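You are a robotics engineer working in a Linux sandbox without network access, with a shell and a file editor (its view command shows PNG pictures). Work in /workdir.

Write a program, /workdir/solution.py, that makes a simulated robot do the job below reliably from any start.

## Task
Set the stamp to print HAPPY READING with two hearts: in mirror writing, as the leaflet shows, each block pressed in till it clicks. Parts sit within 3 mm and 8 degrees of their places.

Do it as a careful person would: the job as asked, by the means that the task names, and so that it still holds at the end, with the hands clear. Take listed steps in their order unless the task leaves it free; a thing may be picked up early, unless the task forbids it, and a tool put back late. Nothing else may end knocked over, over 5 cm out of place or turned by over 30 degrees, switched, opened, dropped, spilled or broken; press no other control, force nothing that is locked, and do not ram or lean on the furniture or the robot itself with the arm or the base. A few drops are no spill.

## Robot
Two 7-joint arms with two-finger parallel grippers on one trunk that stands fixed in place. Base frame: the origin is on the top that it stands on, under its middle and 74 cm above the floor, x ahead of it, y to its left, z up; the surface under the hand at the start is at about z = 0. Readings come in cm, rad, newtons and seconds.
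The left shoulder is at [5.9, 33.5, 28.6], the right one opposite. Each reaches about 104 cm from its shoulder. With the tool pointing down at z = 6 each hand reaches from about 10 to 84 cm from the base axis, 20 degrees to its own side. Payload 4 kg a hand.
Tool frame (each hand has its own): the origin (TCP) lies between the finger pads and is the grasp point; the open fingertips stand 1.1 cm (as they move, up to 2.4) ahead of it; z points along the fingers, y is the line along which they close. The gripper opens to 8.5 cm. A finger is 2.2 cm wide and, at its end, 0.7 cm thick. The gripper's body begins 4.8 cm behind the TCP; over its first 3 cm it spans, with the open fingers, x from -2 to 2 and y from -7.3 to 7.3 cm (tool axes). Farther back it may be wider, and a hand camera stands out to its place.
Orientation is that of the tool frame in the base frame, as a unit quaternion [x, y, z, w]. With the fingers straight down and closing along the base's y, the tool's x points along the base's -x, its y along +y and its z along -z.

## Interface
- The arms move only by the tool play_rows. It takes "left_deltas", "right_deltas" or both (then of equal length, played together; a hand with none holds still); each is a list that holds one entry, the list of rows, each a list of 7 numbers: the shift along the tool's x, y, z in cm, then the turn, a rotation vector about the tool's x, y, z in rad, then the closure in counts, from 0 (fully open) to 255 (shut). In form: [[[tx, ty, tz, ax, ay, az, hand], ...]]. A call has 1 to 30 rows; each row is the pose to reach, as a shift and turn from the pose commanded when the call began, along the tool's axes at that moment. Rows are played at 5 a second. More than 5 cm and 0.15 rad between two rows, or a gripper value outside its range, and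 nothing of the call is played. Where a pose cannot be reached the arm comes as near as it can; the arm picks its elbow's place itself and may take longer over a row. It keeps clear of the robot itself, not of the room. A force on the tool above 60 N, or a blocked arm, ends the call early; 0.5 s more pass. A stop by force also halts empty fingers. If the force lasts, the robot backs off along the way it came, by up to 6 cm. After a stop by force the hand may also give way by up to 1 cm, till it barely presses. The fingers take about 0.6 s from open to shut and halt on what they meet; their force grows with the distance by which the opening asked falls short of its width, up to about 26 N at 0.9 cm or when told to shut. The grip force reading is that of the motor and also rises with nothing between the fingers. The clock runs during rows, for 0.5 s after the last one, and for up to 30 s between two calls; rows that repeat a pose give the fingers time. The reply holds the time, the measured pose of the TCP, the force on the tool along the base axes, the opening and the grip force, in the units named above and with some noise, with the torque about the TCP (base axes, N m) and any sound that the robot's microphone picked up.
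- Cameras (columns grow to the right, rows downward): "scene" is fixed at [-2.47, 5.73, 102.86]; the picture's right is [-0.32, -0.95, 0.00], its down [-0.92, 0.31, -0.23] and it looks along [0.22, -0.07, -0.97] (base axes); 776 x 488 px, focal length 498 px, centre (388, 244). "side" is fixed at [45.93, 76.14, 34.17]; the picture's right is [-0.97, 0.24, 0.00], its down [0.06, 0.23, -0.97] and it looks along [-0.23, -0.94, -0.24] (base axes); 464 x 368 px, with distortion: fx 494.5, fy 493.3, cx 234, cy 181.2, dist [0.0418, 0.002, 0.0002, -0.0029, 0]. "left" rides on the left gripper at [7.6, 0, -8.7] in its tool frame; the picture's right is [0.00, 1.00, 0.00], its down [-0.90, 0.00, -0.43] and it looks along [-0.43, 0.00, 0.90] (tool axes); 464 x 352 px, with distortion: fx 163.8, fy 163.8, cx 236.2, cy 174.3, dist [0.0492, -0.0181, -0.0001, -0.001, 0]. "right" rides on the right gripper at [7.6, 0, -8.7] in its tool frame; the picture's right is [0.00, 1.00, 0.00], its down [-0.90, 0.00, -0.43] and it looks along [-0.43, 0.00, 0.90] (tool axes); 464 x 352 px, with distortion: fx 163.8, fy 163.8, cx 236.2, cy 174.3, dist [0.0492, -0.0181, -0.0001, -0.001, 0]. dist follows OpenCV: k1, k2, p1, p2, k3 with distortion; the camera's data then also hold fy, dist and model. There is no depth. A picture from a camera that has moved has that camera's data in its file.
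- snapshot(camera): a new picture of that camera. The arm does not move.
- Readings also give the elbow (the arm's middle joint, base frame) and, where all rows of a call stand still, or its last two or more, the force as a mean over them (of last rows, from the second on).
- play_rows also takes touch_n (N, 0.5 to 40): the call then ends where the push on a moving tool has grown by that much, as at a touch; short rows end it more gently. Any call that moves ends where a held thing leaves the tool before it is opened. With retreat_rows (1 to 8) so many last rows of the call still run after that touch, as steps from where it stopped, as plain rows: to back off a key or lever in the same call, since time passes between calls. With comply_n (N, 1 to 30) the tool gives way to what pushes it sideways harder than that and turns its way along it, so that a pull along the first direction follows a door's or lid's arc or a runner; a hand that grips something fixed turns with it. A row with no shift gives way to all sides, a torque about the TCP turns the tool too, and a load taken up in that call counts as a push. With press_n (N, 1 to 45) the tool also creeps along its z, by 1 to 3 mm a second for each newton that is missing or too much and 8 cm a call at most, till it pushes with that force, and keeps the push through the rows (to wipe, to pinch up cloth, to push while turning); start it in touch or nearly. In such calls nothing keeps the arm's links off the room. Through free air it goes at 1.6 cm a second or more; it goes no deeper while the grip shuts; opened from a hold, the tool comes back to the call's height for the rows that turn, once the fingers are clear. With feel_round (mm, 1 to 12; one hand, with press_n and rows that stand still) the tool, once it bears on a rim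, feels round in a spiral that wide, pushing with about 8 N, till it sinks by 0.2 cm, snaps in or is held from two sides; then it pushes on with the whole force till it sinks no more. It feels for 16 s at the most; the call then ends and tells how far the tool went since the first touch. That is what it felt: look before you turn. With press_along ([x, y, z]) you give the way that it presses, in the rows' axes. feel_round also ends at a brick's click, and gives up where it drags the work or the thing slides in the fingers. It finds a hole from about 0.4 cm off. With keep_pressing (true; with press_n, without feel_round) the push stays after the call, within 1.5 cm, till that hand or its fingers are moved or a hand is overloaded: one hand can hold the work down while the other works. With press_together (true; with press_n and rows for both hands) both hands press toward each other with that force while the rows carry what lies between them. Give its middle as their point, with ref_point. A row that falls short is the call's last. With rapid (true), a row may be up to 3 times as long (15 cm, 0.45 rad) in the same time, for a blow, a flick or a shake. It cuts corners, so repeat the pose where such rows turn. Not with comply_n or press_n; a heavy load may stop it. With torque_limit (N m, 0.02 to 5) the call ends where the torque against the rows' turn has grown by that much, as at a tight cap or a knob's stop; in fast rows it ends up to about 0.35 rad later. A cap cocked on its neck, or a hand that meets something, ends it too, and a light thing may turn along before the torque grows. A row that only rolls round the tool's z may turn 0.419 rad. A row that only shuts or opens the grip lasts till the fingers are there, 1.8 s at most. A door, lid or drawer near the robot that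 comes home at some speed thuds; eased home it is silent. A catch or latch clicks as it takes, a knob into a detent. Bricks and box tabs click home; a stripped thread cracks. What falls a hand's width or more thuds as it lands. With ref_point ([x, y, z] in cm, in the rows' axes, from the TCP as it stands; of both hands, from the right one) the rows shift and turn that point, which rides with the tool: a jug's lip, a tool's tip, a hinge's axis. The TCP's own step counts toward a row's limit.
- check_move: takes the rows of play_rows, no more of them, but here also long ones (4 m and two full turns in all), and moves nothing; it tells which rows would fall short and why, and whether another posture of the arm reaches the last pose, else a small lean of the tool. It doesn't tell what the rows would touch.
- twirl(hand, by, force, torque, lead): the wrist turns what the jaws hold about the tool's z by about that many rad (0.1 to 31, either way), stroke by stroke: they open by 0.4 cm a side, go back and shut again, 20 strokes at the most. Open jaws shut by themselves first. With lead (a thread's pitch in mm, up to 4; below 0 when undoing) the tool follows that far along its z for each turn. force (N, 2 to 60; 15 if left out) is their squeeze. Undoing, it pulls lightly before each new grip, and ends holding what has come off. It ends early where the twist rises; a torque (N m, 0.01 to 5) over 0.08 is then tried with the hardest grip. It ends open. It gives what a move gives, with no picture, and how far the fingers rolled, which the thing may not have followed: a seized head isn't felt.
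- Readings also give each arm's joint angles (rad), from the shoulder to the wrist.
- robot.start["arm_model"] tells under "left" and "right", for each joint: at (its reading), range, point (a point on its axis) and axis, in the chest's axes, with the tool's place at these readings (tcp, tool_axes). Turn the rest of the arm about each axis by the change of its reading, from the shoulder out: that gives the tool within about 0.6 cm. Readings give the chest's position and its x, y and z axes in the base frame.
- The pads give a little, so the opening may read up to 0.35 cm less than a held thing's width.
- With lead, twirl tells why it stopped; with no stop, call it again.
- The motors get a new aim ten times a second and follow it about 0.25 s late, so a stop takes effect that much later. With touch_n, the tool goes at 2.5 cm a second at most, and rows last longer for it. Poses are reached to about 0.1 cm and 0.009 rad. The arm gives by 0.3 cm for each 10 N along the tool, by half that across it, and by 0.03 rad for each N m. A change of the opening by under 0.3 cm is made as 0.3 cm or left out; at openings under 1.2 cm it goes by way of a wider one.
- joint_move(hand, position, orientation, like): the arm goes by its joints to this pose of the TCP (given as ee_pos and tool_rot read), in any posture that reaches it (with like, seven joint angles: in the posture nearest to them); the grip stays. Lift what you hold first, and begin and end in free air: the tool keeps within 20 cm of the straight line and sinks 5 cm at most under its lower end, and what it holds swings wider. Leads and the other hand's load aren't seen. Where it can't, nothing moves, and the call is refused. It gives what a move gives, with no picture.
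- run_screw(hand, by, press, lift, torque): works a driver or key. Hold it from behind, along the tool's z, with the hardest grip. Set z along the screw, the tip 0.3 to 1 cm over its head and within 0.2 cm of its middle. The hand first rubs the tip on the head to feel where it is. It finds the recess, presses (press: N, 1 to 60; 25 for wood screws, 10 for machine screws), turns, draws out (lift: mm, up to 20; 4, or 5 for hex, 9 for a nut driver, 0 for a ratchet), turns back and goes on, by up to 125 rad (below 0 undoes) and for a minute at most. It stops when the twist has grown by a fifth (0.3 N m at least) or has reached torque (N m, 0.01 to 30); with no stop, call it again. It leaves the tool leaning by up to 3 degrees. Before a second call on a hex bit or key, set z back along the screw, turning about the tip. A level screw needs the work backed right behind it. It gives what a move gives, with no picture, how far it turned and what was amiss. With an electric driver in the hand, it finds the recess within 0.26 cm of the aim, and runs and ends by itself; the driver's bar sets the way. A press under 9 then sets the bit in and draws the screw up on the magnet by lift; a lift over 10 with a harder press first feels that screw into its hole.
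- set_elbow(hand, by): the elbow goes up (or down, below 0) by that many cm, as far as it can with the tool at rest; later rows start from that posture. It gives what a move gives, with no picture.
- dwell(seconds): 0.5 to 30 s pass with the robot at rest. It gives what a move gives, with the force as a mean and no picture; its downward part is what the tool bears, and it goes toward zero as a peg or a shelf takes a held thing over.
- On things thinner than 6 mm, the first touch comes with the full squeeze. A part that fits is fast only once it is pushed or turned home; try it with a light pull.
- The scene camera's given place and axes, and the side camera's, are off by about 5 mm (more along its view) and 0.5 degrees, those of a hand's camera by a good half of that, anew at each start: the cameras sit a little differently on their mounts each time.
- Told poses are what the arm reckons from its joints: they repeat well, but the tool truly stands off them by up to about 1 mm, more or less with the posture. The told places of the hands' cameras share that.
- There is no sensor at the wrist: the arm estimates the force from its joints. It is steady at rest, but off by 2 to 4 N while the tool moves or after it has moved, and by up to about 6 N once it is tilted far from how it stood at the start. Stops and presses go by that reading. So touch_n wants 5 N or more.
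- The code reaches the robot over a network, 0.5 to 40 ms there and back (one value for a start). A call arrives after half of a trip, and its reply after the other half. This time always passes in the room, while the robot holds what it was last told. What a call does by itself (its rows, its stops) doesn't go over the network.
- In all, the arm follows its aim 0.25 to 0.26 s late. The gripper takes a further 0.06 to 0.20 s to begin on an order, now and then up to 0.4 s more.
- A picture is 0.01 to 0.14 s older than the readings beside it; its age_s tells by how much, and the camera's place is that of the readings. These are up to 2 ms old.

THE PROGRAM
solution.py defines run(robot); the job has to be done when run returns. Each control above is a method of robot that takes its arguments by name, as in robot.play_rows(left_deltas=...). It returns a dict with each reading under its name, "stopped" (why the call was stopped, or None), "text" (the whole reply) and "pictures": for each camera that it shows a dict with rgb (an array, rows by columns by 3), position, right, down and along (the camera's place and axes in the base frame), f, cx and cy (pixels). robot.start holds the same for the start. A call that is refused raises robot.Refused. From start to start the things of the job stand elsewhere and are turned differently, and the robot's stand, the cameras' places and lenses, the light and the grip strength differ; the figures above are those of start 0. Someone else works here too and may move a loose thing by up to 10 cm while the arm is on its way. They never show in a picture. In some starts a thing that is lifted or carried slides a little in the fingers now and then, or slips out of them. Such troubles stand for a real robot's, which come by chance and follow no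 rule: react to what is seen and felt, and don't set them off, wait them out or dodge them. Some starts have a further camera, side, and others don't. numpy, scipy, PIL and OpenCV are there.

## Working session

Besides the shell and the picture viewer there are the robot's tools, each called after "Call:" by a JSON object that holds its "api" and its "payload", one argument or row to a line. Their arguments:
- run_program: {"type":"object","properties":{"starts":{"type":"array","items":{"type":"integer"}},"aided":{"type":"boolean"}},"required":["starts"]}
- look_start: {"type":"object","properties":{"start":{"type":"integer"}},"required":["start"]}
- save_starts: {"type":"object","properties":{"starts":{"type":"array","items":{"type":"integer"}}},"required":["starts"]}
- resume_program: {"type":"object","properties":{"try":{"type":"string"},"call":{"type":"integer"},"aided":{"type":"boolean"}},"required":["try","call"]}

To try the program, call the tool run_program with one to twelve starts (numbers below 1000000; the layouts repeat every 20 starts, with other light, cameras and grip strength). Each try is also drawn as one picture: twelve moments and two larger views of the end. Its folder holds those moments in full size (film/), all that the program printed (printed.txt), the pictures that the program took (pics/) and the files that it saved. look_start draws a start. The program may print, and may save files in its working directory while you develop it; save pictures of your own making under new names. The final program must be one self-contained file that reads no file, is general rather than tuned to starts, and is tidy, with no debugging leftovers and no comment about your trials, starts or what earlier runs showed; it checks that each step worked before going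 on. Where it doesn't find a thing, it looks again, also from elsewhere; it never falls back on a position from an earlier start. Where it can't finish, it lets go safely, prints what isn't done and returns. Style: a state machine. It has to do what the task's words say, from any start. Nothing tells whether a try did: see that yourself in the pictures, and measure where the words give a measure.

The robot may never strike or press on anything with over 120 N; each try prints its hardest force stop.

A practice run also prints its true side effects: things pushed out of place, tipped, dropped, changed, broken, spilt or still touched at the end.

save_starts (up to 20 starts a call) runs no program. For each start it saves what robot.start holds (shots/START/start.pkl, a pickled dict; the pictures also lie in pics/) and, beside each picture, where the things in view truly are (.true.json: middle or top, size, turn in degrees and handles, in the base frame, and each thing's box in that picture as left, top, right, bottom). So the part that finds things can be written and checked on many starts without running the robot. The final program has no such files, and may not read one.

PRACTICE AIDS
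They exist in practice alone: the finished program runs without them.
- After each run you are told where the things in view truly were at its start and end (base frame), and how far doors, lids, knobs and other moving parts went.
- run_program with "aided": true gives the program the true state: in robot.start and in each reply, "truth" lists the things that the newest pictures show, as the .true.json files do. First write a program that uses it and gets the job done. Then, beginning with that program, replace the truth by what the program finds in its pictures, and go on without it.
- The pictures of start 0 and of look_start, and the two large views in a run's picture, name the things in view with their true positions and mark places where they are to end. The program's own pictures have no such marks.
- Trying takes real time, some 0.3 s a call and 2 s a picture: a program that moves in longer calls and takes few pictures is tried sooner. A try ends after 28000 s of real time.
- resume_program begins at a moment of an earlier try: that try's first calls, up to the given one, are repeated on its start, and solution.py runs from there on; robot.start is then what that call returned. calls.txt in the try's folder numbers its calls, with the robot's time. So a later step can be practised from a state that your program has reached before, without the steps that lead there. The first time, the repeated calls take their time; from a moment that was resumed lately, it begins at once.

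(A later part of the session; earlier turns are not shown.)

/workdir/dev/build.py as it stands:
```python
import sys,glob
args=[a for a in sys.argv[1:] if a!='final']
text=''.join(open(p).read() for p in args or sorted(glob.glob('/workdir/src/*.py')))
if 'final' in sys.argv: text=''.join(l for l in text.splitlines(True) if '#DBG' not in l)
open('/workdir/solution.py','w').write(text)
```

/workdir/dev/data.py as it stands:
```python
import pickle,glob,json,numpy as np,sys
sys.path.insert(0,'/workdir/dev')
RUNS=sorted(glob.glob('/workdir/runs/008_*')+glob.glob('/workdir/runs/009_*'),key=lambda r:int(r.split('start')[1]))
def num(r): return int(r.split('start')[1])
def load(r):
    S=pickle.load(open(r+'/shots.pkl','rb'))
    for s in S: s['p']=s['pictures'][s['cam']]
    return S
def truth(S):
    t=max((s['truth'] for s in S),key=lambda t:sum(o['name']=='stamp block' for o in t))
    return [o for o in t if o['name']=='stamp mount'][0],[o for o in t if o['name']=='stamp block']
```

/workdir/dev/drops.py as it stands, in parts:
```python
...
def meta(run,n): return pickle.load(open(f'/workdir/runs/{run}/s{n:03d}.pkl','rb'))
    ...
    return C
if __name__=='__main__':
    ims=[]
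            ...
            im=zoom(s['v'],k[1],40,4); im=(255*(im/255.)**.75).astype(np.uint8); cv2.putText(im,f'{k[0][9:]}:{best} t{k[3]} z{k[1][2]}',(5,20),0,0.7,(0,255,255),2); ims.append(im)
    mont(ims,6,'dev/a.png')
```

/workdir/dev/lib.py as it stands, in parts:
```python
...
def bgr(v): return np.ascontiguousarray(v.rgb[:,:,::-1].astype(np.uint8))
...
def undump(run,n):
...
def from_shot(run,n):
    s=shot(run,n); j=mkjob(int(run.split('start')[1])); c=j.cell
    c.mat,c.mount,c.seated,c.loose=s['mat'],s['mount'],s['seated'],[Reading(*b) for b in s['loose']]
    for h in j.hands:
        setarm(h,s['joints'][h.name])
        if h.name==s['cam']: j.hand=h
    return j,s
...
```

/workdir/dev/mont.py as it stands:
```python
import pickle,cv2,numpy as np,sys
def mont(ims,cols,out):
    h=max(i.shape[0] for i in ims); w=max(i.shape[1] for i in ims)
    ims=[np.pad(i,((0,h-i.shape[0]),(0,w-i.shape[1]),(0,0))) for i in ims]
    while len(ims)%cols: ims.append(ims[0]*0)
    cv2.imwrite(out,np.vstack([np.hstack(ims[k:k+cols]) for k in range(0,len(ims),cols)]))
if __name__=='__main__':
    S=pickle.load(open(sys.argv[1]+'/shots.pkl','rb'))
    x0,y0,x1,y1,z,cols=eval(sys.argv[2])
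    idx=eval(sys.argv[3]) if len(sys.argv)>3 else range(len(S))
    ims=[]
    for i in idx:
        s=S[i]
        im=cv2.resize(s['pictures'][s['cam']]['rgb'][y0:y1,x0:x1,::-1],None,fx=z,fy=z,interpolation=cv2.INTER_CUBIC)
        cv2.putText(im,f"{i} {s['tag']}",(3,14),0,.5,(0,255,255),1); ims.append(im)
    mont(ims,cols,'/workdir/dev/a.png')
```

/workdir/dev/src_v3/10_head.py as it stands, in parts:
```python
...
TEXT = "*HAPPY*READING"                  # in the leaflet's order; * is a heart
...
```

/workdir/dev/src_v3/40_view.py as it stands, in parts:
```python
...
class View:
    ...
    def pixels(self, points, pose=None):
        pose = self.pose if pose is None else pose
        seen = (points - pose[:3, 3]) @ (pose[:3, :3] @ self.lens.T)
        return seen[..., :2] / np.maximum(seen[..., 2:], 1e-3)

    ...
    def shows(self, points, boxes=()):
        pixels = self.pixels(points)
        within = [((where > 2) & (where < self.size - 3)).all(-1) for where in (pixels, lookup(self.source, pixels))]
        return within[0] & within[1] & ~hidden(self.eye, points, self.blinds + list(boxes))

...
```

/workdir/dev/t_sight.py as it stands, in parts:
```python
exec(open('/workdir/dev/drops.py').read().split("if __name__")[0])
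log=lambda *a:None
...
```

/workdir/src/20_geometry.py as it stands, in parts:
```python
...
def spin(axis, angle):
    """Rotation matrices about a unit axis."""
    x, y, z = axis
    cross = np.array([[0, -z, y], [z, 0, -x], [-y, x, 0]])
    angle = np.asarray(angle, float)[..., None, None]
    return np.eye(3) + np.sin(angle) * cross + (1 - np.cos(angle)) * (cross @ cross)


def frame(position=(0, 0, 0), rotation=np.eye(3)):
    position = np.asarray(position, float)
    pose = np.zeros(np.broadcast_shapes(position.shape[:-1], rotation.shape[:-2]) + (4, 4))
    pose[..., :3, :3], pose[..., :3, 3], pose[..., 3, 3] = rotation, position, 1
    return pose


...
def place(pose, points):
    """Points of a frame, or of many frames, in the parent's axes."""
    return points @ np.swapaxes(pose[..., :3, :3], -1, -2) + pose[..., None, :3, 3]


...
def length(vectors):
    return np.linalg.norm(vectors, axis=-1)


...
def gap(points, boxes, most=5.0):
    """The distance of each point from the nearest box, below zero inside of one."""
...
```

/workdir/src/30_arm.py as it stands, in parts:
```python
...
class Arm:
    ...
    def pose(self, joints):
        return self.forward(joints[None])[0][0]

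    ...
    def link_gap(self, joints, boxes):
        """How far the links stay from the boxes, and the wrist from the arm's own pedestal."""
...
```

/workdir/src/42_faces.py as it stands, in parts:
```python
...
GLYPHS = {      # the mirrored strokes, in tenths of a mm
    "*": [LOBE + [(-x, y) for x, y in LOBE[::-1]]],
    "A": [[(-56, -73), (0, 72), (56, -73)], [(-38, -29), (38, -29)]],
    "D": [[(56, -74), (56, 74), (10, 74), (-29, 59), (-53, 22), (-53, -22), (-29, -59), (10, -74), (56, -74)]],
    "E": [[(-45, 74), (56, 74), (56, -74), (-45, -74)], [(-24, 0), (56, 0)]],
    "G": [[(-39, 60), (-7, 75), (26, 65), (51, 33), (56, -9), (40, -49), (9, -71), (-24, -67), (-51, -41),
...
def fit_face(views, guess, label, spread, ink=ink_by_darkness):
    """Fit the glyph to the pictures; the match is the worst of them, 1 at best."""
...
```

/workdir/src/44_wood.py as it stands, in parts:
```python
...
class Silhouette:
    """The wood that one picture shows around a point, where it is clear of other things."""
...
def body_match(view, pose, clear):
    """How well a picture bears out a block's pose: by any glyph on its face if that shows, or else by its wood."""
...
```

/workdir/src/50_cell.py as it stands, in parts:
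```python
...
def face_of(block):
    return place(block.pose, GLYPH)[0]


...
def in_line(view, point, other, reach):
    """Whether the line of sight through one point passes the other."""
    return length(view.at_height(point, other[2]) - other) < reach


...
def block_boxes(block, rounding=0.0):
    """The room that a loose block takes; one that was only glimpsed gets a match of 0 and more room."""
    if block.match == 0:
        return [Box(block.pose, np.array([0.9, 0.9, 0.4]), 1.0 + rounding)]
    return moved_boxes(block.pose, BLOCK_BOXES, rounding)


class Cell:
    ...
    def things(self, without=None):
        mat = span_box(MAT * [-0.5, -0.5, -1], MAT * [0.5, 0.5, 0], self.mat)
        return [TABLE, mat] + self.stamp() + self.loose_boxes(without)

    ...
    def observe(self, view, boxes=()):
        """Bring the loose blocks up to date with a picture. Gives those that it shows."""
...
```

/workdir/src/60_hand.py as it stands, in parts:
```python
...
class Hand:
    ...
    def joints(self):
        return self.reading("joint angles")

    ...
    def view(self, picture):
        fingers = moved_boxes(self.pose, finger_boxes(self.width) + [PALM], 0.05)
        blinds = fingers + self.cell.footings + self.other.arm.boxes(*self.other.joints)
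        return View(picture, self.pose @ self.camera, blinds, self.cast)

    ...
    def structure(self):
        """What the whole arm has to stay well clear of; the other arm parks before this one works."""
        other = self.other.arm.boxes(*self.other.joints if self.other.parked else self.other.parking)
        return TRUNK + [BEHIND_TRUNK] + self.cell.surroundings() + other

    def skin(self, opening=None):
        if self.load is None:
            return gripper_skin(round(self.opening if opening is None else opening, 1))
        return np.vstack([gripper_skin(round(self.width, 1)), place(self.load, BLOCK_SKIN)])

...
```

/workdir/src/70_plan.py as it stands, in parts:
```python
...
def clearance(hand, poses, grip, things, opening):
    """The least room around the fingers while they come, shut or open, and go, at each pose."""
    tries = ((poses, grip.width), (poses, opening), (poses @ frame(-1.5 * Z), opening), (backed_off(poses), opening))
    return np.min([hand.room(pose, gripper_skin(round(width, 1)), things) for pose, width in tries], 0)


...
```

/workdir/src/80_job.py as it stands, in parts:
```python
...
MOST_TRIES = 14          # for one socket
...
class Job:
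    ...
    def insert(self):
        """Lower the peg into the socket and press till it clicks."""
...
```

```bash
cd /workdir && grep -v "arrived\|steer\|press z\|choose\|dump\|enter\|pressed\|snap\|  mount\|held 0\|width" runs/021_start35/log.txt | cut -c1-140 | grep -v "^ *[0-9.]* \(grasp\|carry\|align\|insert\|recover\|decide\|approach\|search\|inspect\|put_down\) " | awk '{ if ($2=="shot") {s=s" "$3} else {print $0 "   {" s "}"; s=""} }' | awk '$1>380' | head -150
```

```text
 384.1   put [36.   23.5   2.05] short 0.06 push 1.3   { 57}
 389.7   block P 0.98 [36.   23.49  2.05]   { 58}
 389.7   plan right cost 3.0 set angle 0 open 4.2   {}
 401.5   near 0.95 [ 0.03 -0.    0.    0.    0.   -0.01] z 2.05   { 59}
 422.7 confirm right 4   { 60 61}
 422.7 press_home right 4   { 62}
 432.0 confirm right 4   { 63}
 434.3   block Y 0.98 [41.75 12.09  2.05]   { 64 65}
 434.3   plan right cost 2.7 set angle 0 open 4.2   {}
 437.4   near 0.93 [-0.03  0.01  0.    0.    0.   -0.  ] z 2.05   { 66}
 457.4 confirm right 5   { 67 68}
 460.3   block * 0.98 [18.75 13.68  2.05]   { 69 70}
 460.3   plan right cost 3.1 set angle 0 open 4.2   {}
 464.3   near 0.94 [0.03 0.   0.   0.   0.   0.02] z 2.05   { 71}
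 486.1 confirm right 6   { 72 73}
 486.1 press_home right 6   { 74}
 495.5 confirm right 6   { 75}
 498.5   block R 0.95 [16.27  8.6   1.25]   { 76 77}
 498.5   plan right cost 2.6 set angle 0 open 4.2   {}
 502.3   near 0.94 [-0.01  0.02  0.    0.    0.    0.01] z 1.25   { 78}
 517.0   >> stopped in row 5 (right hand): it sank and bears again, or is held from two sides; the commanded pose is now the measured one   { 79 80}
 517.0   felt [-0.03  0.03  0.04 -0.   -0.    0.01]   {}
 518.9 confirm right 7   {}
 530.4   block E 0.97 [ 11.23 -12.89   1.25]   { 81 82}
 530.4   plan left cost 2.0 set angle 0 open 4.2   {}
 533.0   near 0.91 [-0.01 -0.02 -0.    0.    0.    0.02] z 1.25   { 83}
 552.6 confirm left 8   { 84 85}
 564.7   block A 0.99 [21.83 28.31  2.05]   { 86 87}
 564.7   plan right cost 2.8 set angle 0 open 4.2   {}
 567.2   near 0.98 [-0.01  0.02  0.    0.    0.    0.  ] z 2.05   { 88}
 577.9   >> stopped in row 28 (right hand): the held thing left the tool; the commanded pose is now the measured one   {}
 577.9 MISHAP the right hand did not arrive: stopped in row 28 (right hand): the held thing left the tool; the commanded pose is now the mea   {}
 579.1   search 5 NGDI?   { 89}
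 586.4   search 5 NGDI?   { 90}
 588.7   block None 0.00 [27.03 -0.56  4.65]   { 91}
 588.7 examine right 9   {}
 595.5   body 0.84 last 0.90 tilt 90 [27.11 -0.5   4.55] 1   { 92 93}
 595.5   plan right cost 16.7 stage angle 60 open 2.9   {}
 602.1   body 0.78 last 0.51 tilt 90 [27.15 -0.5   4.55] 1   { 94}
 602.1 MISHAP the block does not lie as it did   {}
 607.3   block None 0.00 [26.97 -0.64  4.65]   { 95}
 607.3 examine right 9   {}
 614.6   body 0.88 last 0.96 tilt 90 [27.08 -0.51  4.55] 1   { 96 97}
 614.6   plan right cost 16.9 stage angle 45 open 4.0   {}
 621.9   body 0.80 last 0.34 tilt 90 [27.11 -0.5   4.55] 1   { 98}
 621.9 MISHAP the block does not lie as it did   {}
 626.9   block None 0.00 [26.96 -0.51  4.65]   { 99}
 626.9 examine right 9   {}
 634.2   body 0.88 last 0.96 tilt 90 [27.07 -0.5   4.55] 1   { 100 101}
 634.2   plan right cost 26.4 stage angle -30 open 4.8   {}
 644.1   near 0.88 [0. 0. 0. 0. 0. 0.] z 4.55   { 102}
 655.0   put [40.   -2.5   1.95] short 0.02 push 0.8   { 103 104}
 659.5   block None 0.00 [40.13 -2.42  2.05]   { 105}
 659.5 examine right 9   {}
 666.2   body 0.94 last 0.96 tilt 90 [40.05 -2.47  1.95] 1   { 106 107}
 666.2   plan right cost 14.5 stage angle 60 open 4.0   {}
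 671.1   body 0.94 last 0.92 tilt 90 [40.05 -2.47  1.95] 1   { 108}
 671.1   near 0.94 [ 0.  0. -0.  0.  0.  0.] z 1.95   {}
 671.1   plan right cost 24.5 stage angle 90 open 4.0   {}
 676.3   body 0.94 last 0.98 tilt 90 [40.05 -2.47  1.95] 1   { 109}
 676.3   near 0.94 [ 0.  0. -0.  0.  0.  0.] z 1.95   {}
 687.2   put [36.   23.5   1.95] short 0.04 push 0.7   { 110}
 691.1   block None 0.00 [35.78 23.42  2.05]   { 111}
 691.1 examine right 9   {}
 696.9   body 0.91 last 0.94 tilt 90 [35.94 23.44  1.95] 1   { 112 113}
 696.9   plan right cost 14.7 stage angle 60 open 4.0   {}
 702.1   body 0.91 last 0.89 tilt 90 [35.95 23.44  1.95] 1   { 114}
 702.1   near 0.91 [0. 0. 0. 0. 0. 0.] z 1.95   {}
 702.1   plan right cost 24.3 stage angle 90 open 4.0   {}
 707.1   body 0.92 last 0.97 tilt 90 [35.95 23.45  1.95] 1   { 115}
 707.1   near 0.91 [0. 0. 0. 0. 0. 0.] z 1.95   {}
 717.5   put [26.   19.5   1.95] short 0.00 push 3.6   { 116}
 721.4   block None 0.00 [25.87 19.6   2.05]   { 117}
 721.4 examine right 9   {}
 728.0   body 0.92 last 0.96 tilt 90 [25.88 19.5   1.95] 1   { 118 119}
 728.0   plan right cost 14.7 stage angle 60 open 4.0   {}
 733.6   body 0.93 last 0.93 tilt 90 [25.89 19.5   1.95] 1   { 120}
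 733.6   near 0.92 [ 0.  0.  0.  0. -0. -0.] z 1.95   {}
 733.6   plan right cost 24.4 stage angle 90 open 4.0   {}
 738.6   body 0.93 last 0.97 tilt 90 [25.89 19.5   1.95] 1   { 121}
 738.6   near 0.92 [ 0.  0.  0.  0. -0. -0.] z 1.95   {}
 748.9   put [36.   23.5   1.95] short 0.02 push 1.9   { 122}
 752.8   block None 0.00 [35.84 23.48  2.05]   { 123}
 752.8 examine right 9   {}
 758.5   body 0.91 last 0.94 tilt 90 [35.92 23.5   1.95] 1   { 124 125}
 758.5   plan right cost 14.7 stage angle 60 open 4.0   {}
 763.7   body 0.91 last 0.90 tilt 90 [35.92 23.49  1.95] 1   { 126}
 763.7   near 0.91 [ 0.  0. -0.  0.  0.  0.] z 1.95   {}
 763.7   plan right cost 24.3 stage angle 90 open 4.0   {}
 768.7   body 0.92 last 0.98 tilt 90 [35.92 23.5   1.95] 1   { 127}
 768.7   near 0.91 [ 0.  0. -0.  0.  0.  0.] z 1.95   {}
 778.7   put [26.   19.5   1.95] short 0.10 push 1.2   { 128}
 782.6   block None 0.00 [25.84 19.59  2.05]   { 129}
 782.6 examine right 9   {}
 789.1   body 0.92 last 0.96 tilt 90 [25.94 19.51  1.95] 1   { 130 131}
 789.1   plan right cost 14.7 stage angle 60 open 4.0   {}
 794.7   body 0.92 last 0.93 tilt 90 [25.94 19.5   1.95] 1   { 132}
 794.7   near 0.92 [ 0.  0. -0.  0. -0. -0.] z 1.95   {}
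 794.7   plan right cost 24.4 stage angle 90 open 4.0   {}
 799.7   body 0.93 last 0.97 tilt 90 [25.94 19.52  1.95] 1   { 133}
 799.7   near 0.92 [ 0.  0. -0.  0. -0. -0.] z 1.95   {}
 810.0   put [36.   23.5   1.95] short 0.09 push 0.1   { 134}
 814.0   block None 0.00 [35.89 23.6   2.05]   { 135}
 814.0 examine right 9   {}
 823.1   body 0.94 last 0.97 tilt 90 [35.93 23.54  1.95] 1   { 136 137}
 825.9   block D 0.97 [37.28 12.56  2.05]   { 138}
 825.9   plan right cost 2.3 set angle 0 open 4.2   {}
 831.2   near 0.94 [-0.01  0.02  0.    0.    0.    0.01] z 2.05   { 139}
 849.2 confirm right 10   { 140 141}
 852.0   block I 0.97 [ 39.24 -12.61   2.05]   { 142 143}
 852.0   plan right cost 1.8 set angle 0 open 4.2   {}
 854.0   near 0.95 [-0.01  0.02  0.    0.    0.   -0.  ] z 2.05   { 144}
 868.4   >> stopped in row 5 (right hand): it sank and bears again, or is held from two sides; the commanded pose is now the measured one   { 145 146}
 868.4   felt [-0.01 -0.05  0.05 -0.   -0.    0.  ]   {}
 870.3 confirm right 11   {}
 881.9   block N 0.98 [ 16.69 -28.14   1.25]   { 147 148}
 881.9   plan left cost 13.7 stage angle -15 open 4.2   {}
 897.9   near 0.95 [ 0.02 -0.03  0.    0.    0.    0.01] z 1.25   { 149}
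 904.6   >> stopped in row 1 (left hand): the held thing left the tool; the commanded pose is now the measured one   {}
 904.6 MISHAP the left hand did not arrive: stopped in row 1 (left hand): the held thing left the tool; the commanded pose is now the measur   {}
 909.4   search 3 ?G?   { 150}
 916.6   search 3 ?G?   { 151}
 920.7   block None 0.00 [35.85 23.61  2.05]   { 152}
 920.7 examine left 12   {}
 930.7   body 0.92 last 0.95 tilt 90 [35.92 23.55  1.95] 1   { 153 154}
 930.7   plan left cost 15.0 stage angle 45 open 4.0   {}
 936.5   body 0.92 last 0.94 tilt 90 [35.92 23.54  1.95] 1   { 155}
 936.5   near 0.92 [ 0.  0. -0.  0.  0.  0.] z 1.95   {}
 951.4   >> stopped in row 9 (left hand): the force on the tool changed by as much as was asked; the commanded pose now lies on the row's li   { 156}
 951.4   put [40.   -8.5   2.05] short 0.47 push 4.3   {}
 961.7   block A 0.97 [39.92 -8.58  2.05]   { 157}
 964.6   block None 0.00 [ 18.02 -28.16   2.05]   { 158}
 964.6 examine left 12   {}
 973.4   body 0.96 last 0.98 tilt 90 [ 18.19 -28.09   1.85] 1   { 159 160}
 973.4   plan left cost 15.7 stage angle 45 open 4.2   {}
 978.3 MISHAP the left hand did not arrive: it fell short   {}
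 983.8   block None 0.00 [ 18.12 -28.07   2.05]   { 161}
 983.8 examine left 12   {}
 991.2   body 0.96 last 0.97 tilt 90 [ 18.21 -28.07   1.85] 1   { 162 163}
 991.2   plan left cost 16.0 stage angle 60 open 4.2   {}
 997.8   body 0.96 last 0.91 tilt 90 [ 18.21 -28.07   1.85] 1   { 164}
 997.8   near 0.96 [ 0.  0.  0.  0.  0. -0.] z 1.85   {}
1011.5   >> stopped in row 10 (left hand): the force on the tool changed by as much as was asked; the commanded pose now lies on the row's l   { 165}
1011.5   put [36.   25.5   2.05] short 0.11 push 1.8   {}
1016.6   block N 0.98 [36.12 25.37  2.05]   { 166}
1016.6   plan left cost 2.3 set angle 0 open 4.2   {}
1022.9   near 0.97 [ 0.02 -0.01  0.    0.    0.    0.  ] z 2.05   { 167}
1041.7 confirm left 12   { 168 169}
1054.6   block G 0.82 [ 18.56 -34.31   2.05]   { 170 171}
1054.6   plan left cost 4.7 set angle 0 open 4.2   {}
```

```bash
cd /workdir && cat > /tmp/a.py <<'E'
exec(open('/workdir/dev/drops.py').read().split("if __name__")[0])
ims=[]
for run,n in (('021_start35',108),('021_start35',114),('021_start35',120),('021_start35',94),('021_start35',98),('021_start35',170),('021_start35',171)):
    j,s=from_shot(run,n); c=j.cell; v=s['v']; nx=meta(run,n+1)
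    print(n,[(b.label,round(float(b.match),2),b.pose[:3,3].round(1).tolist()) for b in c.loose if not b.label]); print('   ',[(b[1],round(float(b[0]),2),b[2][:3,3].round(1).tolist()) for b in nx['loose'] if not b[1]])
    im=bgr(v)
    for b in nx['loose']:
        p=v.pixels(b[2][None,:3,3])[0]; cv2.circle(im,tuple(p.clip(-999,999).round().astype(int)),12,(0,255,0),1)
    cv2.putText(im,str(n),(5,20),0,.7,(0,255,255),2); ims.append(im)
mont(ims,4,'dev/a.png')
E
timeout 500 python3 /tmp/a.py;  awk '$2>=696 && $2<=708' runs/021_start35/calls.txt
```

```text
108 [(None, 0.94, [40.0, -2.5, 2.0])]
    [(None, 0.94, [40.0, -2.5, 2.0])]
114 [(None, 0.91, [35.9, 23.4, 2.0])]
    [(None, 0.91, [35.9, 23.4, 2.0])]
120 [(None, 0.92, [25.9, 19.5, 2.0])]
    [(None, 0.92, [25.9, 19.5, 2.0])]
94 [(None, 0.84, [27.1, -0.5, 4.6])]
    [(None, 0.84, [27.1, -0.5, 4.6])]
98 [(None, 0.88, [27.1, -0.5, 4.6])]
    [(None, 0.88, [27.1, -0.5, 4.6])]
170 []
    []
171 []
    []
445 696.9 s play_rows
446 696.9 s snapshot
447 702.1 s play_rows
448 702.1 s snapshot
449 703.0 s check_move
450 707.1 s play_rows
451 707.1 s snapshot
452 707.9 s check_move
```

View /workdir/dev/a.png

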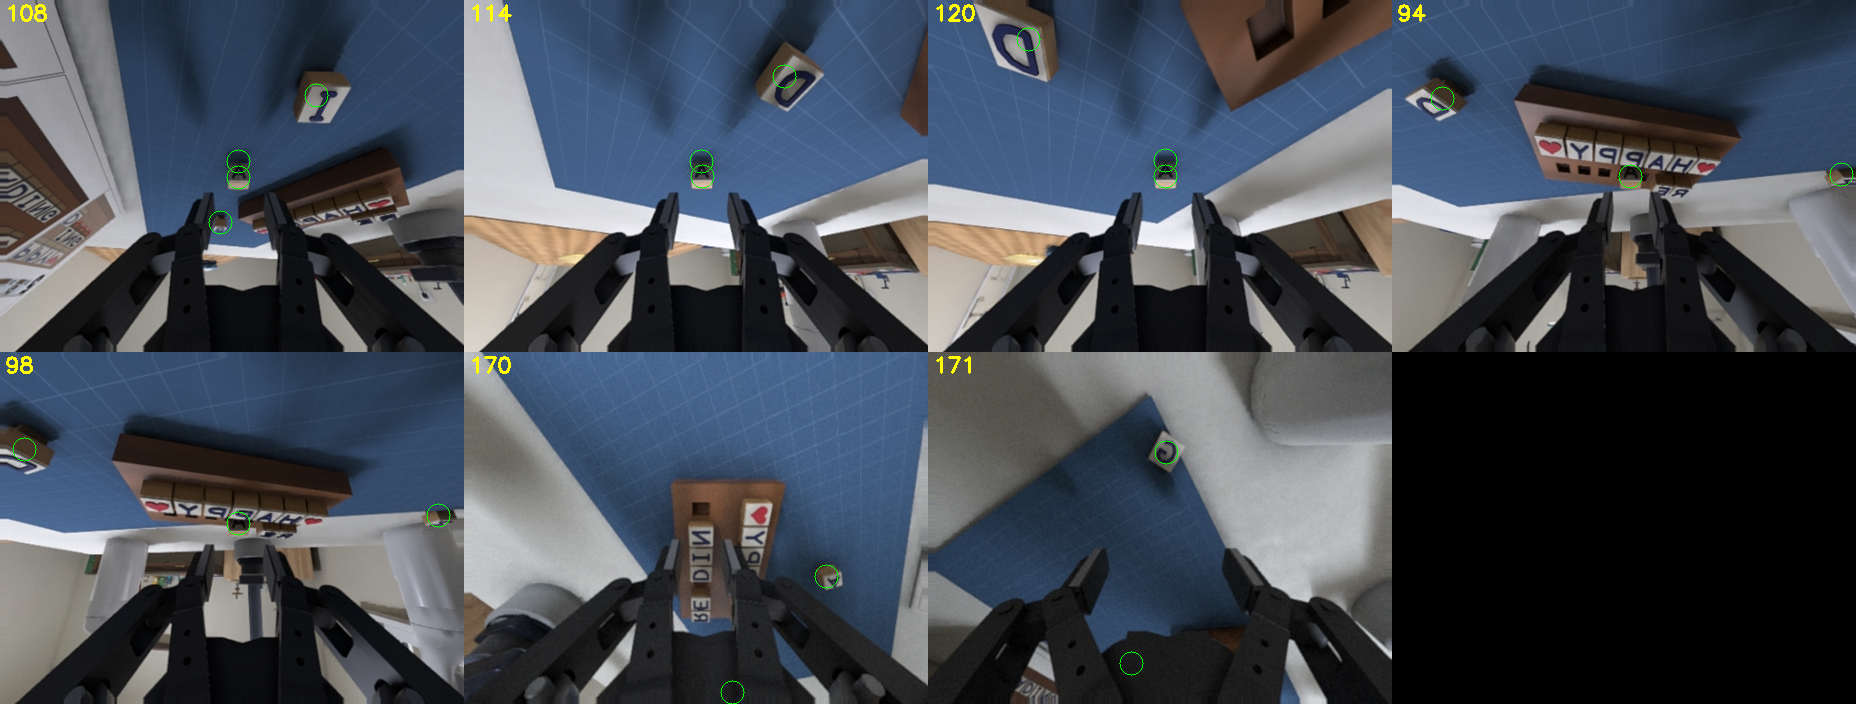

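```bash
cd /workdir && python3 - <<'E'
import sys; sys.path.insert(0,'/workdir/dev'); from sub import sub
sub('50','''            return in_line(view, new.pose[:3, 3], old.pose[:3, 3], 1.5 if new.label else 2.0)
''','''            points = [new.pose[:3, 3], face_of(new)] if new.label and not old.label else [new.pose[:3, 3]]
            return any(in_line(view, point, old.pose[:3, 3], 1.5 if new.label else 2.0) for point in points)
''')
sub('44','''    """How well a picture bears out a block's pose: by any glyph on its face if that shows, or else by its wood."""
    sight = view.eye - pose[:3, 3]
    if sight @ pose[:3, 2] > 0.7 * length(sight):
        guesses = pose @ frame((0, 0, 0), spin(Z, np.arange(4) * np.pi / 2))
        return max(fit_face([view], guess, label, [0.1, 0.1, 0.1, 0, 0, 0]).match for guess in guesses for label in GLYPHS)
    silhouette = Silhouette(view, pose[:3, 3], clear)
    expected = silhouette.expected(pose)
    return 2 * expected @ silhouette.wood / (expected @ expected + silhouette.wood @ silhouette.wood + 1e-6)
''','''    """How well a picture bears out a block's pose: by its wood, or by any glyph on its face if that shows."""
    silhouette, sight = Silhouette(view, pose[:3, 3], clear), view.eye - pose[:3, 3]
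    expected, wood = silhouette.expected(pose), silhouette.wood
    matches = [2 * expected @ wood / (expected @ expected + wood @ wood + 1e-6)]
    if sight @ pose[:3, 2] > 0.7 * length(sight):
        guesses = pose @ frame((0, 0, 0), spin(Z, np.arange(4) * np.pi / 2))
        matches += [fit_face([view], guess, label, [0.1, 0.1, 0.1, 0, 0, 0]).match for guess in guesses for label in GLYPHS]
    return max(matches)
''')
sub('80','''MOST_TRIES = 14          # for one socket
''','''TRIES_A_ROUND, SEARCHES_A_ROUND = 12, 20     # after so many for one socket, the others have their turn
MOST_ROUNDS = 3
''')
sub('80','''        open_slots = [slot for slot in range(len(TEXT))
                      if slot not in cell.seated and self.tries[slot] < MOST_TRIES and self.searches[slot] < 45]
        if not open_slots:
            return self.review
        self.slot = open_slots[0]
''','''        open_slots = [slot for slot in range(len(TEXT)) if slot not in cell.seated and self.rounds(slot) < MOST_ROUNDS]
        if not open_slots:
            return self.review
        self.slot = min(open_slots, key=self.rounds)
''')
sub('80','''    def failures_at(self, block):
''','''    def rounds(self, slot):
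        return self.tries[slot] // TRIES_A_ROUND + self.searches[slot] // SEARCHES_A_ROUND

    def failures_at(self, block):
''')
sub('80','''        if self.tries[self.slot] >= MOST_TRIES:
            return self.choose
        self.tries[self.slot] += 1
''','''        self.tries[self.slot] += 1
        if self.tries[self.slot] % TRIES_A_ROUND == 0:
            return self.choose
''')
E
python3 dev/build.py
cat > /tmp/a.py <<'E'
exec(open('/workdir/dev/drops.py').read().split("if __name__")[0])
log=lambda *a:None
for run,n in (('021_start35',108),('021_start35',114),('021_start35',120),('021_start35',94),('021_start35',98)):
    j,s=from_shot(run,n); c=j.cell; v=s['v']; b=[b for b in c.loose if not b.label][0]
    seen=c.observe(v,block_boxes(b,0.3))
    print(n,[(x.label,round(float(x.match),2)) for x in seen],[(b.label,round(float(b.match),2),b.pose[:3,3].round(1).tolist()) for b in c.loose], body_match(v,b.pose,functools.partial(c.clear_of_others,b)))
E
timeout 500 python3 /tmp/a.py; for r in runs/01[578]_* runs/02[01]_*; do awk -v r=$r '/  near/{n=$0; getline; if ($2=="decide") print r, n}' $r/log.txt; done | cut -c1-150
```

```text
108 [('I', 0.9), ('A', 0.87)] [('N', 0.96, [16.6, -28.2, 1.3]), ('G', 0.96, [18.5, -34.3, 2.1]), ('D', 0.93, [37.3, 12.5, 2.1]), (None, 0.94, [40.0, -2.5, 2.0]), ('I', 0.9, [39.2, -12.6, 2.1])] 0.9533510967333043
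114 [('D', 0.86), ('A', 0.85)] [('N', 0.96, [16.6, -28.2, 1.3]), ('G', 0.96, [18.5, -34.3, 2.1]), ('A', 0.87, [41.1, -5.0, 2.1]), ('I', 0.95, [39.2, -12.6, 2.1]), (None, 0.91, [35.9, 23.4, 2.0]), ('D', 0.86, [37.3, 12.5, 2.1])] 0.9574664920355808
120 [('A', 0.88), ('D', 0.87)] [('N', 0.96, [16.6, -28.2, 1.3]), ('G', 0.96, [18.5, -34.3, 2.1]), ('A', 0.87, [41.1, -5.0, 2.1]), ('I', 0.95, [39.2, -12.6, 2.1]), ('D', 0.95, [37.3, 12.5, 2.1]), (None, 0.92, [25.9, 19.5, 2.0])] 0.9656534550921735
94 [(None, 0.0)] [('N', 0.96, [16.6, -28.2, 1.3]), ('G', 0.96, [18.5, -34.3, 2.1]), ('D', 0.93, [37.3, 12.5, 2.1]), ('I', 0.94, [39.2, -12.6, 2.1]), (None, 0.84, [27.1, -0.5, 4.6])] 0.68029387181112
98 [] [('N', 0.96, [16.6, -28.2, 1.3]), ('G', 0.96, [18.5, -34.3, 2.1]), ('D', 0.93, [37.3, 12.5, 2.1]), ('I', 0.94, [39.2, -12.6, 2.1]), (None, 0.88, [27.1, -0.5, 4.6])] 0.5154298554313895
runs/015_start4  356.1   near 0.83 [ 0.  0.  0.  0. -0.  0.] z 1.15
runs/015_start5  317.0   near 0.94 [-0.  0.  0.  0.  0.  0.] z 1.95
runs/017_start7  482.0   near 0.94 [ 0.  0. -0.  0. -0. -0.] z 1.95
runs/018_start18  419.8   near 0.94 [ 0.  0.  0.  0.  0. -0.] z 1.85
runs/018_start19  461.3   near 0.92 [ 0.  0.  0.  0.  0. -0.] z 1.05
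runs/018_start19  467.2   near 0.92 [ 0.  0.  0.  0.  0. -0.] z 1.05
runs/018_start19  473.1   near 0.92 [ 0.  0.  0.  0.  0. -0.] z 1.05
runs/018_start19  478.9   near 0.92 [ 0.  0.  0.  0.  0. -0.] z 1.05
runs/018_start19  484.8   near 0.92 [ 0.  0.  0.  0.  0. -0.] z 1.05
runs/018_start19  490.8   near 0.92 [ 0.  0.  0.  0.  0. -0.] z 1.05
runs/018_start19  496.8   near 0.92 [ 0.  0.  0.  0.  0. -0.] z 1.05
runs/018_start19  503.0   near 0.92 [ 0.  0.  0.  0.  0. -0.] z 1.05
runs/018_start19  509.0   near 0.92 [ 0.  0.  0.  0.  0. -0.] z 1.05
runs/018_start19  515.0   near 0.92 [ 0.  0.  0.  0.  0. -0.] z 1.05
runs/020_start33  324.8   near 0.93 [ 0.  0.  0. -0.  0.  0.] z 1.85
runs/021_start33  349.4   near 0.96 [ 0.  0.  0.  0.  0. -0.] z 1.85
runs/021_start33  835.6   near 0.91 [-0.04  0.04 -0.09 -0.48 -0.08 -3.04] z 6.38
runs/021_start33  844.3   near 0.90 [ 0.03  0.06  0.07 -0.02 -0.26  0.04] z 6.31
runs/021_start35  671.1   near 0.94 [ 0.  0. -0.  0.  0.  0.] z 1.95
runs/021_start35  702.1   near 0.91 [0. 0. 0. 0. 0. 0.] z 1.95
runs/021_start35  733.6   near 0.92 [ 0.  0.  0.  0. -0. -0.] z 1.95
runs/021_start35  763.7   near 0.91 [ 0.  0. -0.  0.  0.  0.] z 1.95
runs/021_start35  794.7   near 0.92 [ 0.  0. -0.  0. -0. -0.] z 1.95
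```

```bash
cd /workdir && grep -v "arrived\|steer\|press z\|choose\|dump\|enter\|pressed\|snap\|  mount\|held 0\|width" runs/018_start19/log.txt | cut -c1-140 | awk '$1>425 && $1<600' | grep "plan\|MISH\|put \[\|block"; echo;  grep -v "arrived\|steer\|press z\|choose\|dump\|enter\|pressed\|snap\|  mount\|held 0\|width" runs/021_start33/log.txt | cut -c1-140 | awk '$1>790 && $1<900' | grep "plan\|MISH\|put \[\|block\|body\|near\|CHAOS\|shot"
cat > /tmp/a.py <<'E'
exec(open('/workdir/dev/lib.py').read())
j=undump('018_start19',4); h=j.hand
print(h.joints, h.pose[:3,3], h.arm.link_gap(h.joints[None],h.structure()))
tool=j.block.pose@j.plan.grip.tool
print(clearance(h,tool[None],j.plan.grip,j.cell.things(j.block),j.plan.grip.opening))
print([(b.label,round(float(b.match),2),b.pose[:3,3].round(1).tolist()) for b in j.cell.loose])
for b in h.structure(): print(b.pose[:3,3],b.half,b.rounding,h.arm.link_gap(h.joints[None],[b]), gap(place(tool,h.skin()),[b],10).min())
E
python3 /tmp/a.py
```

```text
 435.9   block None 0.00 [14.71 22.81  1.25]
 446.3   plan right cost 18.1 stage angle -30 open 3.1
 461.3   plan right cost 17.4 stage angle -30 open 3.1
 467.2   plan right cost 17.4 stage angle -30 open 3.1
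 473.1   plan right cost 17.4 stage angle -30 open 3.1
 478.9   plan right cost 17.4 stage angle -30 open 3.1
 484.8   plan right cost 17.4 stage angle -30 open 3.1
 490.8   plan right cost 17.4 stage angle -30 open 3.1
 496.8   plan right cost 17.4 stage angle -30 open 3.1
 503.0   plan right cost 17.4 stage angle -30 open 3.1
 509.0   plan right cost 17.4 stage angle -30 open 3.1
 515.0   plan right cost 17.4 stage angle -30 open 3.1
 515.0 MISHAP the right hand has no free way
 538.1   block None 0.00 [14.84 22.83  1.25]
 544.6   plan right cost 24.1 stage angle -15 open 4.8
 562.0   put [ 32.   -13.25   1.85] short 0.03 push 2.3
 565.5   block None 0.00 [ 31.91 -13.2    2.05]
 572.8   plan right cost 15.7 stage angle 45 open 4.2
 595.0   put [30.   22.75  2.05] short 0.09 push 2.9
 599.9   block A 0.97 [30.01 22.75  2.05]
 599.9   plan right cost 2.3 set angle 0 open 4.2

 794.5   shot 116
 794.5   block I 0.98 [ 25.54 -25.4    2.05]
 794.5   plan left cost 2.2 set angle 0 open 4.2
 797.3   shot 117
 797.3   near 0.98 [ 0.   -0.01  0.    0.    0.   -0.  ] z 2.05
 808.6   CHAOS [-0.34 -4.48  0.46  0.    0.    0.  ]
 808.6 MISHAP chaos
 811.5   shot 118
 814.6   shot 119
 817.9   shot 120
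 817.9   block None 0.00 [ 21.94 -16.3    4.65]
 820.6   shot 121
 824.0   shot 122
 824.0   body 0.91 last 0.97 tilt 157 [ 21.48 -16.48   6.28] 2
 824.0   plan left cost 27.6 stage angle 150 open 4.2
 835.6   shot 123
 835.6   body 0.91 last 0.97 tilt 170 [ 21.51 -16.48   6.38] 2
 835.6   near 0.91 [-0.04  0.04 -0.09 -0.48 -0.08 -3.04] z 6.38
 835.6   plan left cost 27.7 stage angle 150 open 4.0
 844.3   shot 124
 844.3   body 0.90 last 0.93 tilt 166 [ 21.46 -16.51   6.31] 2
 844.3   near 0.90 [ 0.03  0.06  0.07 -0.02 -0.26  0.04] z 6.31
 844.3   plan left cost 27.6 stage angle -135 open 4.2
 853.4   shot 125
 853.4   body 0.89 last 0.96 tilt 174 [ 21.5  -16.5    6.34] 2
 853.4   near 0.90 [ 0. -0.  0. -0. -0. -0.] z 6.31
 860.9   shot 126
 864.8   shot 127
 867.5   put [33.   17.5   1.85] short 0.45 push 2.9
 872.5   shot 128
 872.5   block None 0.00 [32.66 16.89  2.05]
 876.3   shot 129
 879.8   shot 130
 879.8   body 0.94 last 0.96 tilt 90 [32.68 16.98  1.85] 1
 879.8   plan left cost 15.6 stage angle 45 open 4.2
 884.7   shot 131
 884.7   body 0.93 last 0.87 tilt 90 [32.68 16.98  1.85] 1
 884.7   near 0.94 [ 0. -0. -0.  0.  0.  0.] z 1.85
 895.1   shot 132
 897.6   put [33.    7.5   2.05] short 0.08 push 5.6
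approach: the right hand has no free way
[ 1.752  1.206 -0.464  1.386  1.365  1.587 -2.649] [ 9.08 21.98  4.87] [0.831]
[0.492]
[('D', 0.97, [41.6, 25.0, 2.1]), ('I', 0.95, [41.8, -13.3, 2.1]), ('N', 0.91, [26.3, -20.9, 2.1]), ('G', 0.95, [21.3, 2.8, 2.1]), (None, 0.92, [14.7, 22.8, 1.0])]
[0. 0. 0.] [0. 0. 5.] 5.2 [7.7] 10.0
[-1.8   0.    9.55] [9.2  2.8  1.35] 0.0 [7.7] 10.0
[-9.85  0.   45.5 ] [ 0.     0.    35.962] 2.0 [0.831] 10.0
[-47.498   0.     28.215] [39.   0.5 60. ] 0.0 [3.7] 10.0
[72.464  4.75   6.044] [45.  15.  16.5] 0.0 [7.7] 10.0
[ 34.   -69.25 100.8 ] [ 16. 150. 100.] 0.0 [7.7] 10.0
[ 81.    34.75 100.8 ] [120.  13. 100.] 0.0 [7.7] 10.0
[ 71.25  34.75 141.3 ] [120.    22.75  59.5 ] 0.0 [7.7] 10.0
[ 76.5   34.75 136.8 ] [120.   17.5  64. ] 0.0 [7.7] 10.0
[-11.   117.25  13.3 ] [ 37.5 105.   12.5] 0.0 [7.7] 10.0
[ 5.99 32.98  7.79] [0.   0.   7.79] 4.8 [5.716] 0.9933022585868523
[ 5.99 32.98 25.58] [0. 0. 3.] 6.5 [7.323] 2.970076996589455
[-4.162 32.446 47.009] [ 0.     0.    21.039] 6.0 [7.7] 7.920381888721826
[-1.115 32.886 73.932] [ 0.    0.   15.72] 5.5 [7.7] 10.0
[20.802 36.159 79.321] [0.    0.    9.475] 5.0 [7.7] 10.0
[33.985 38.45  76.764] [ 8.  7. 10.] 0.0 [7.7] 10.0
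```

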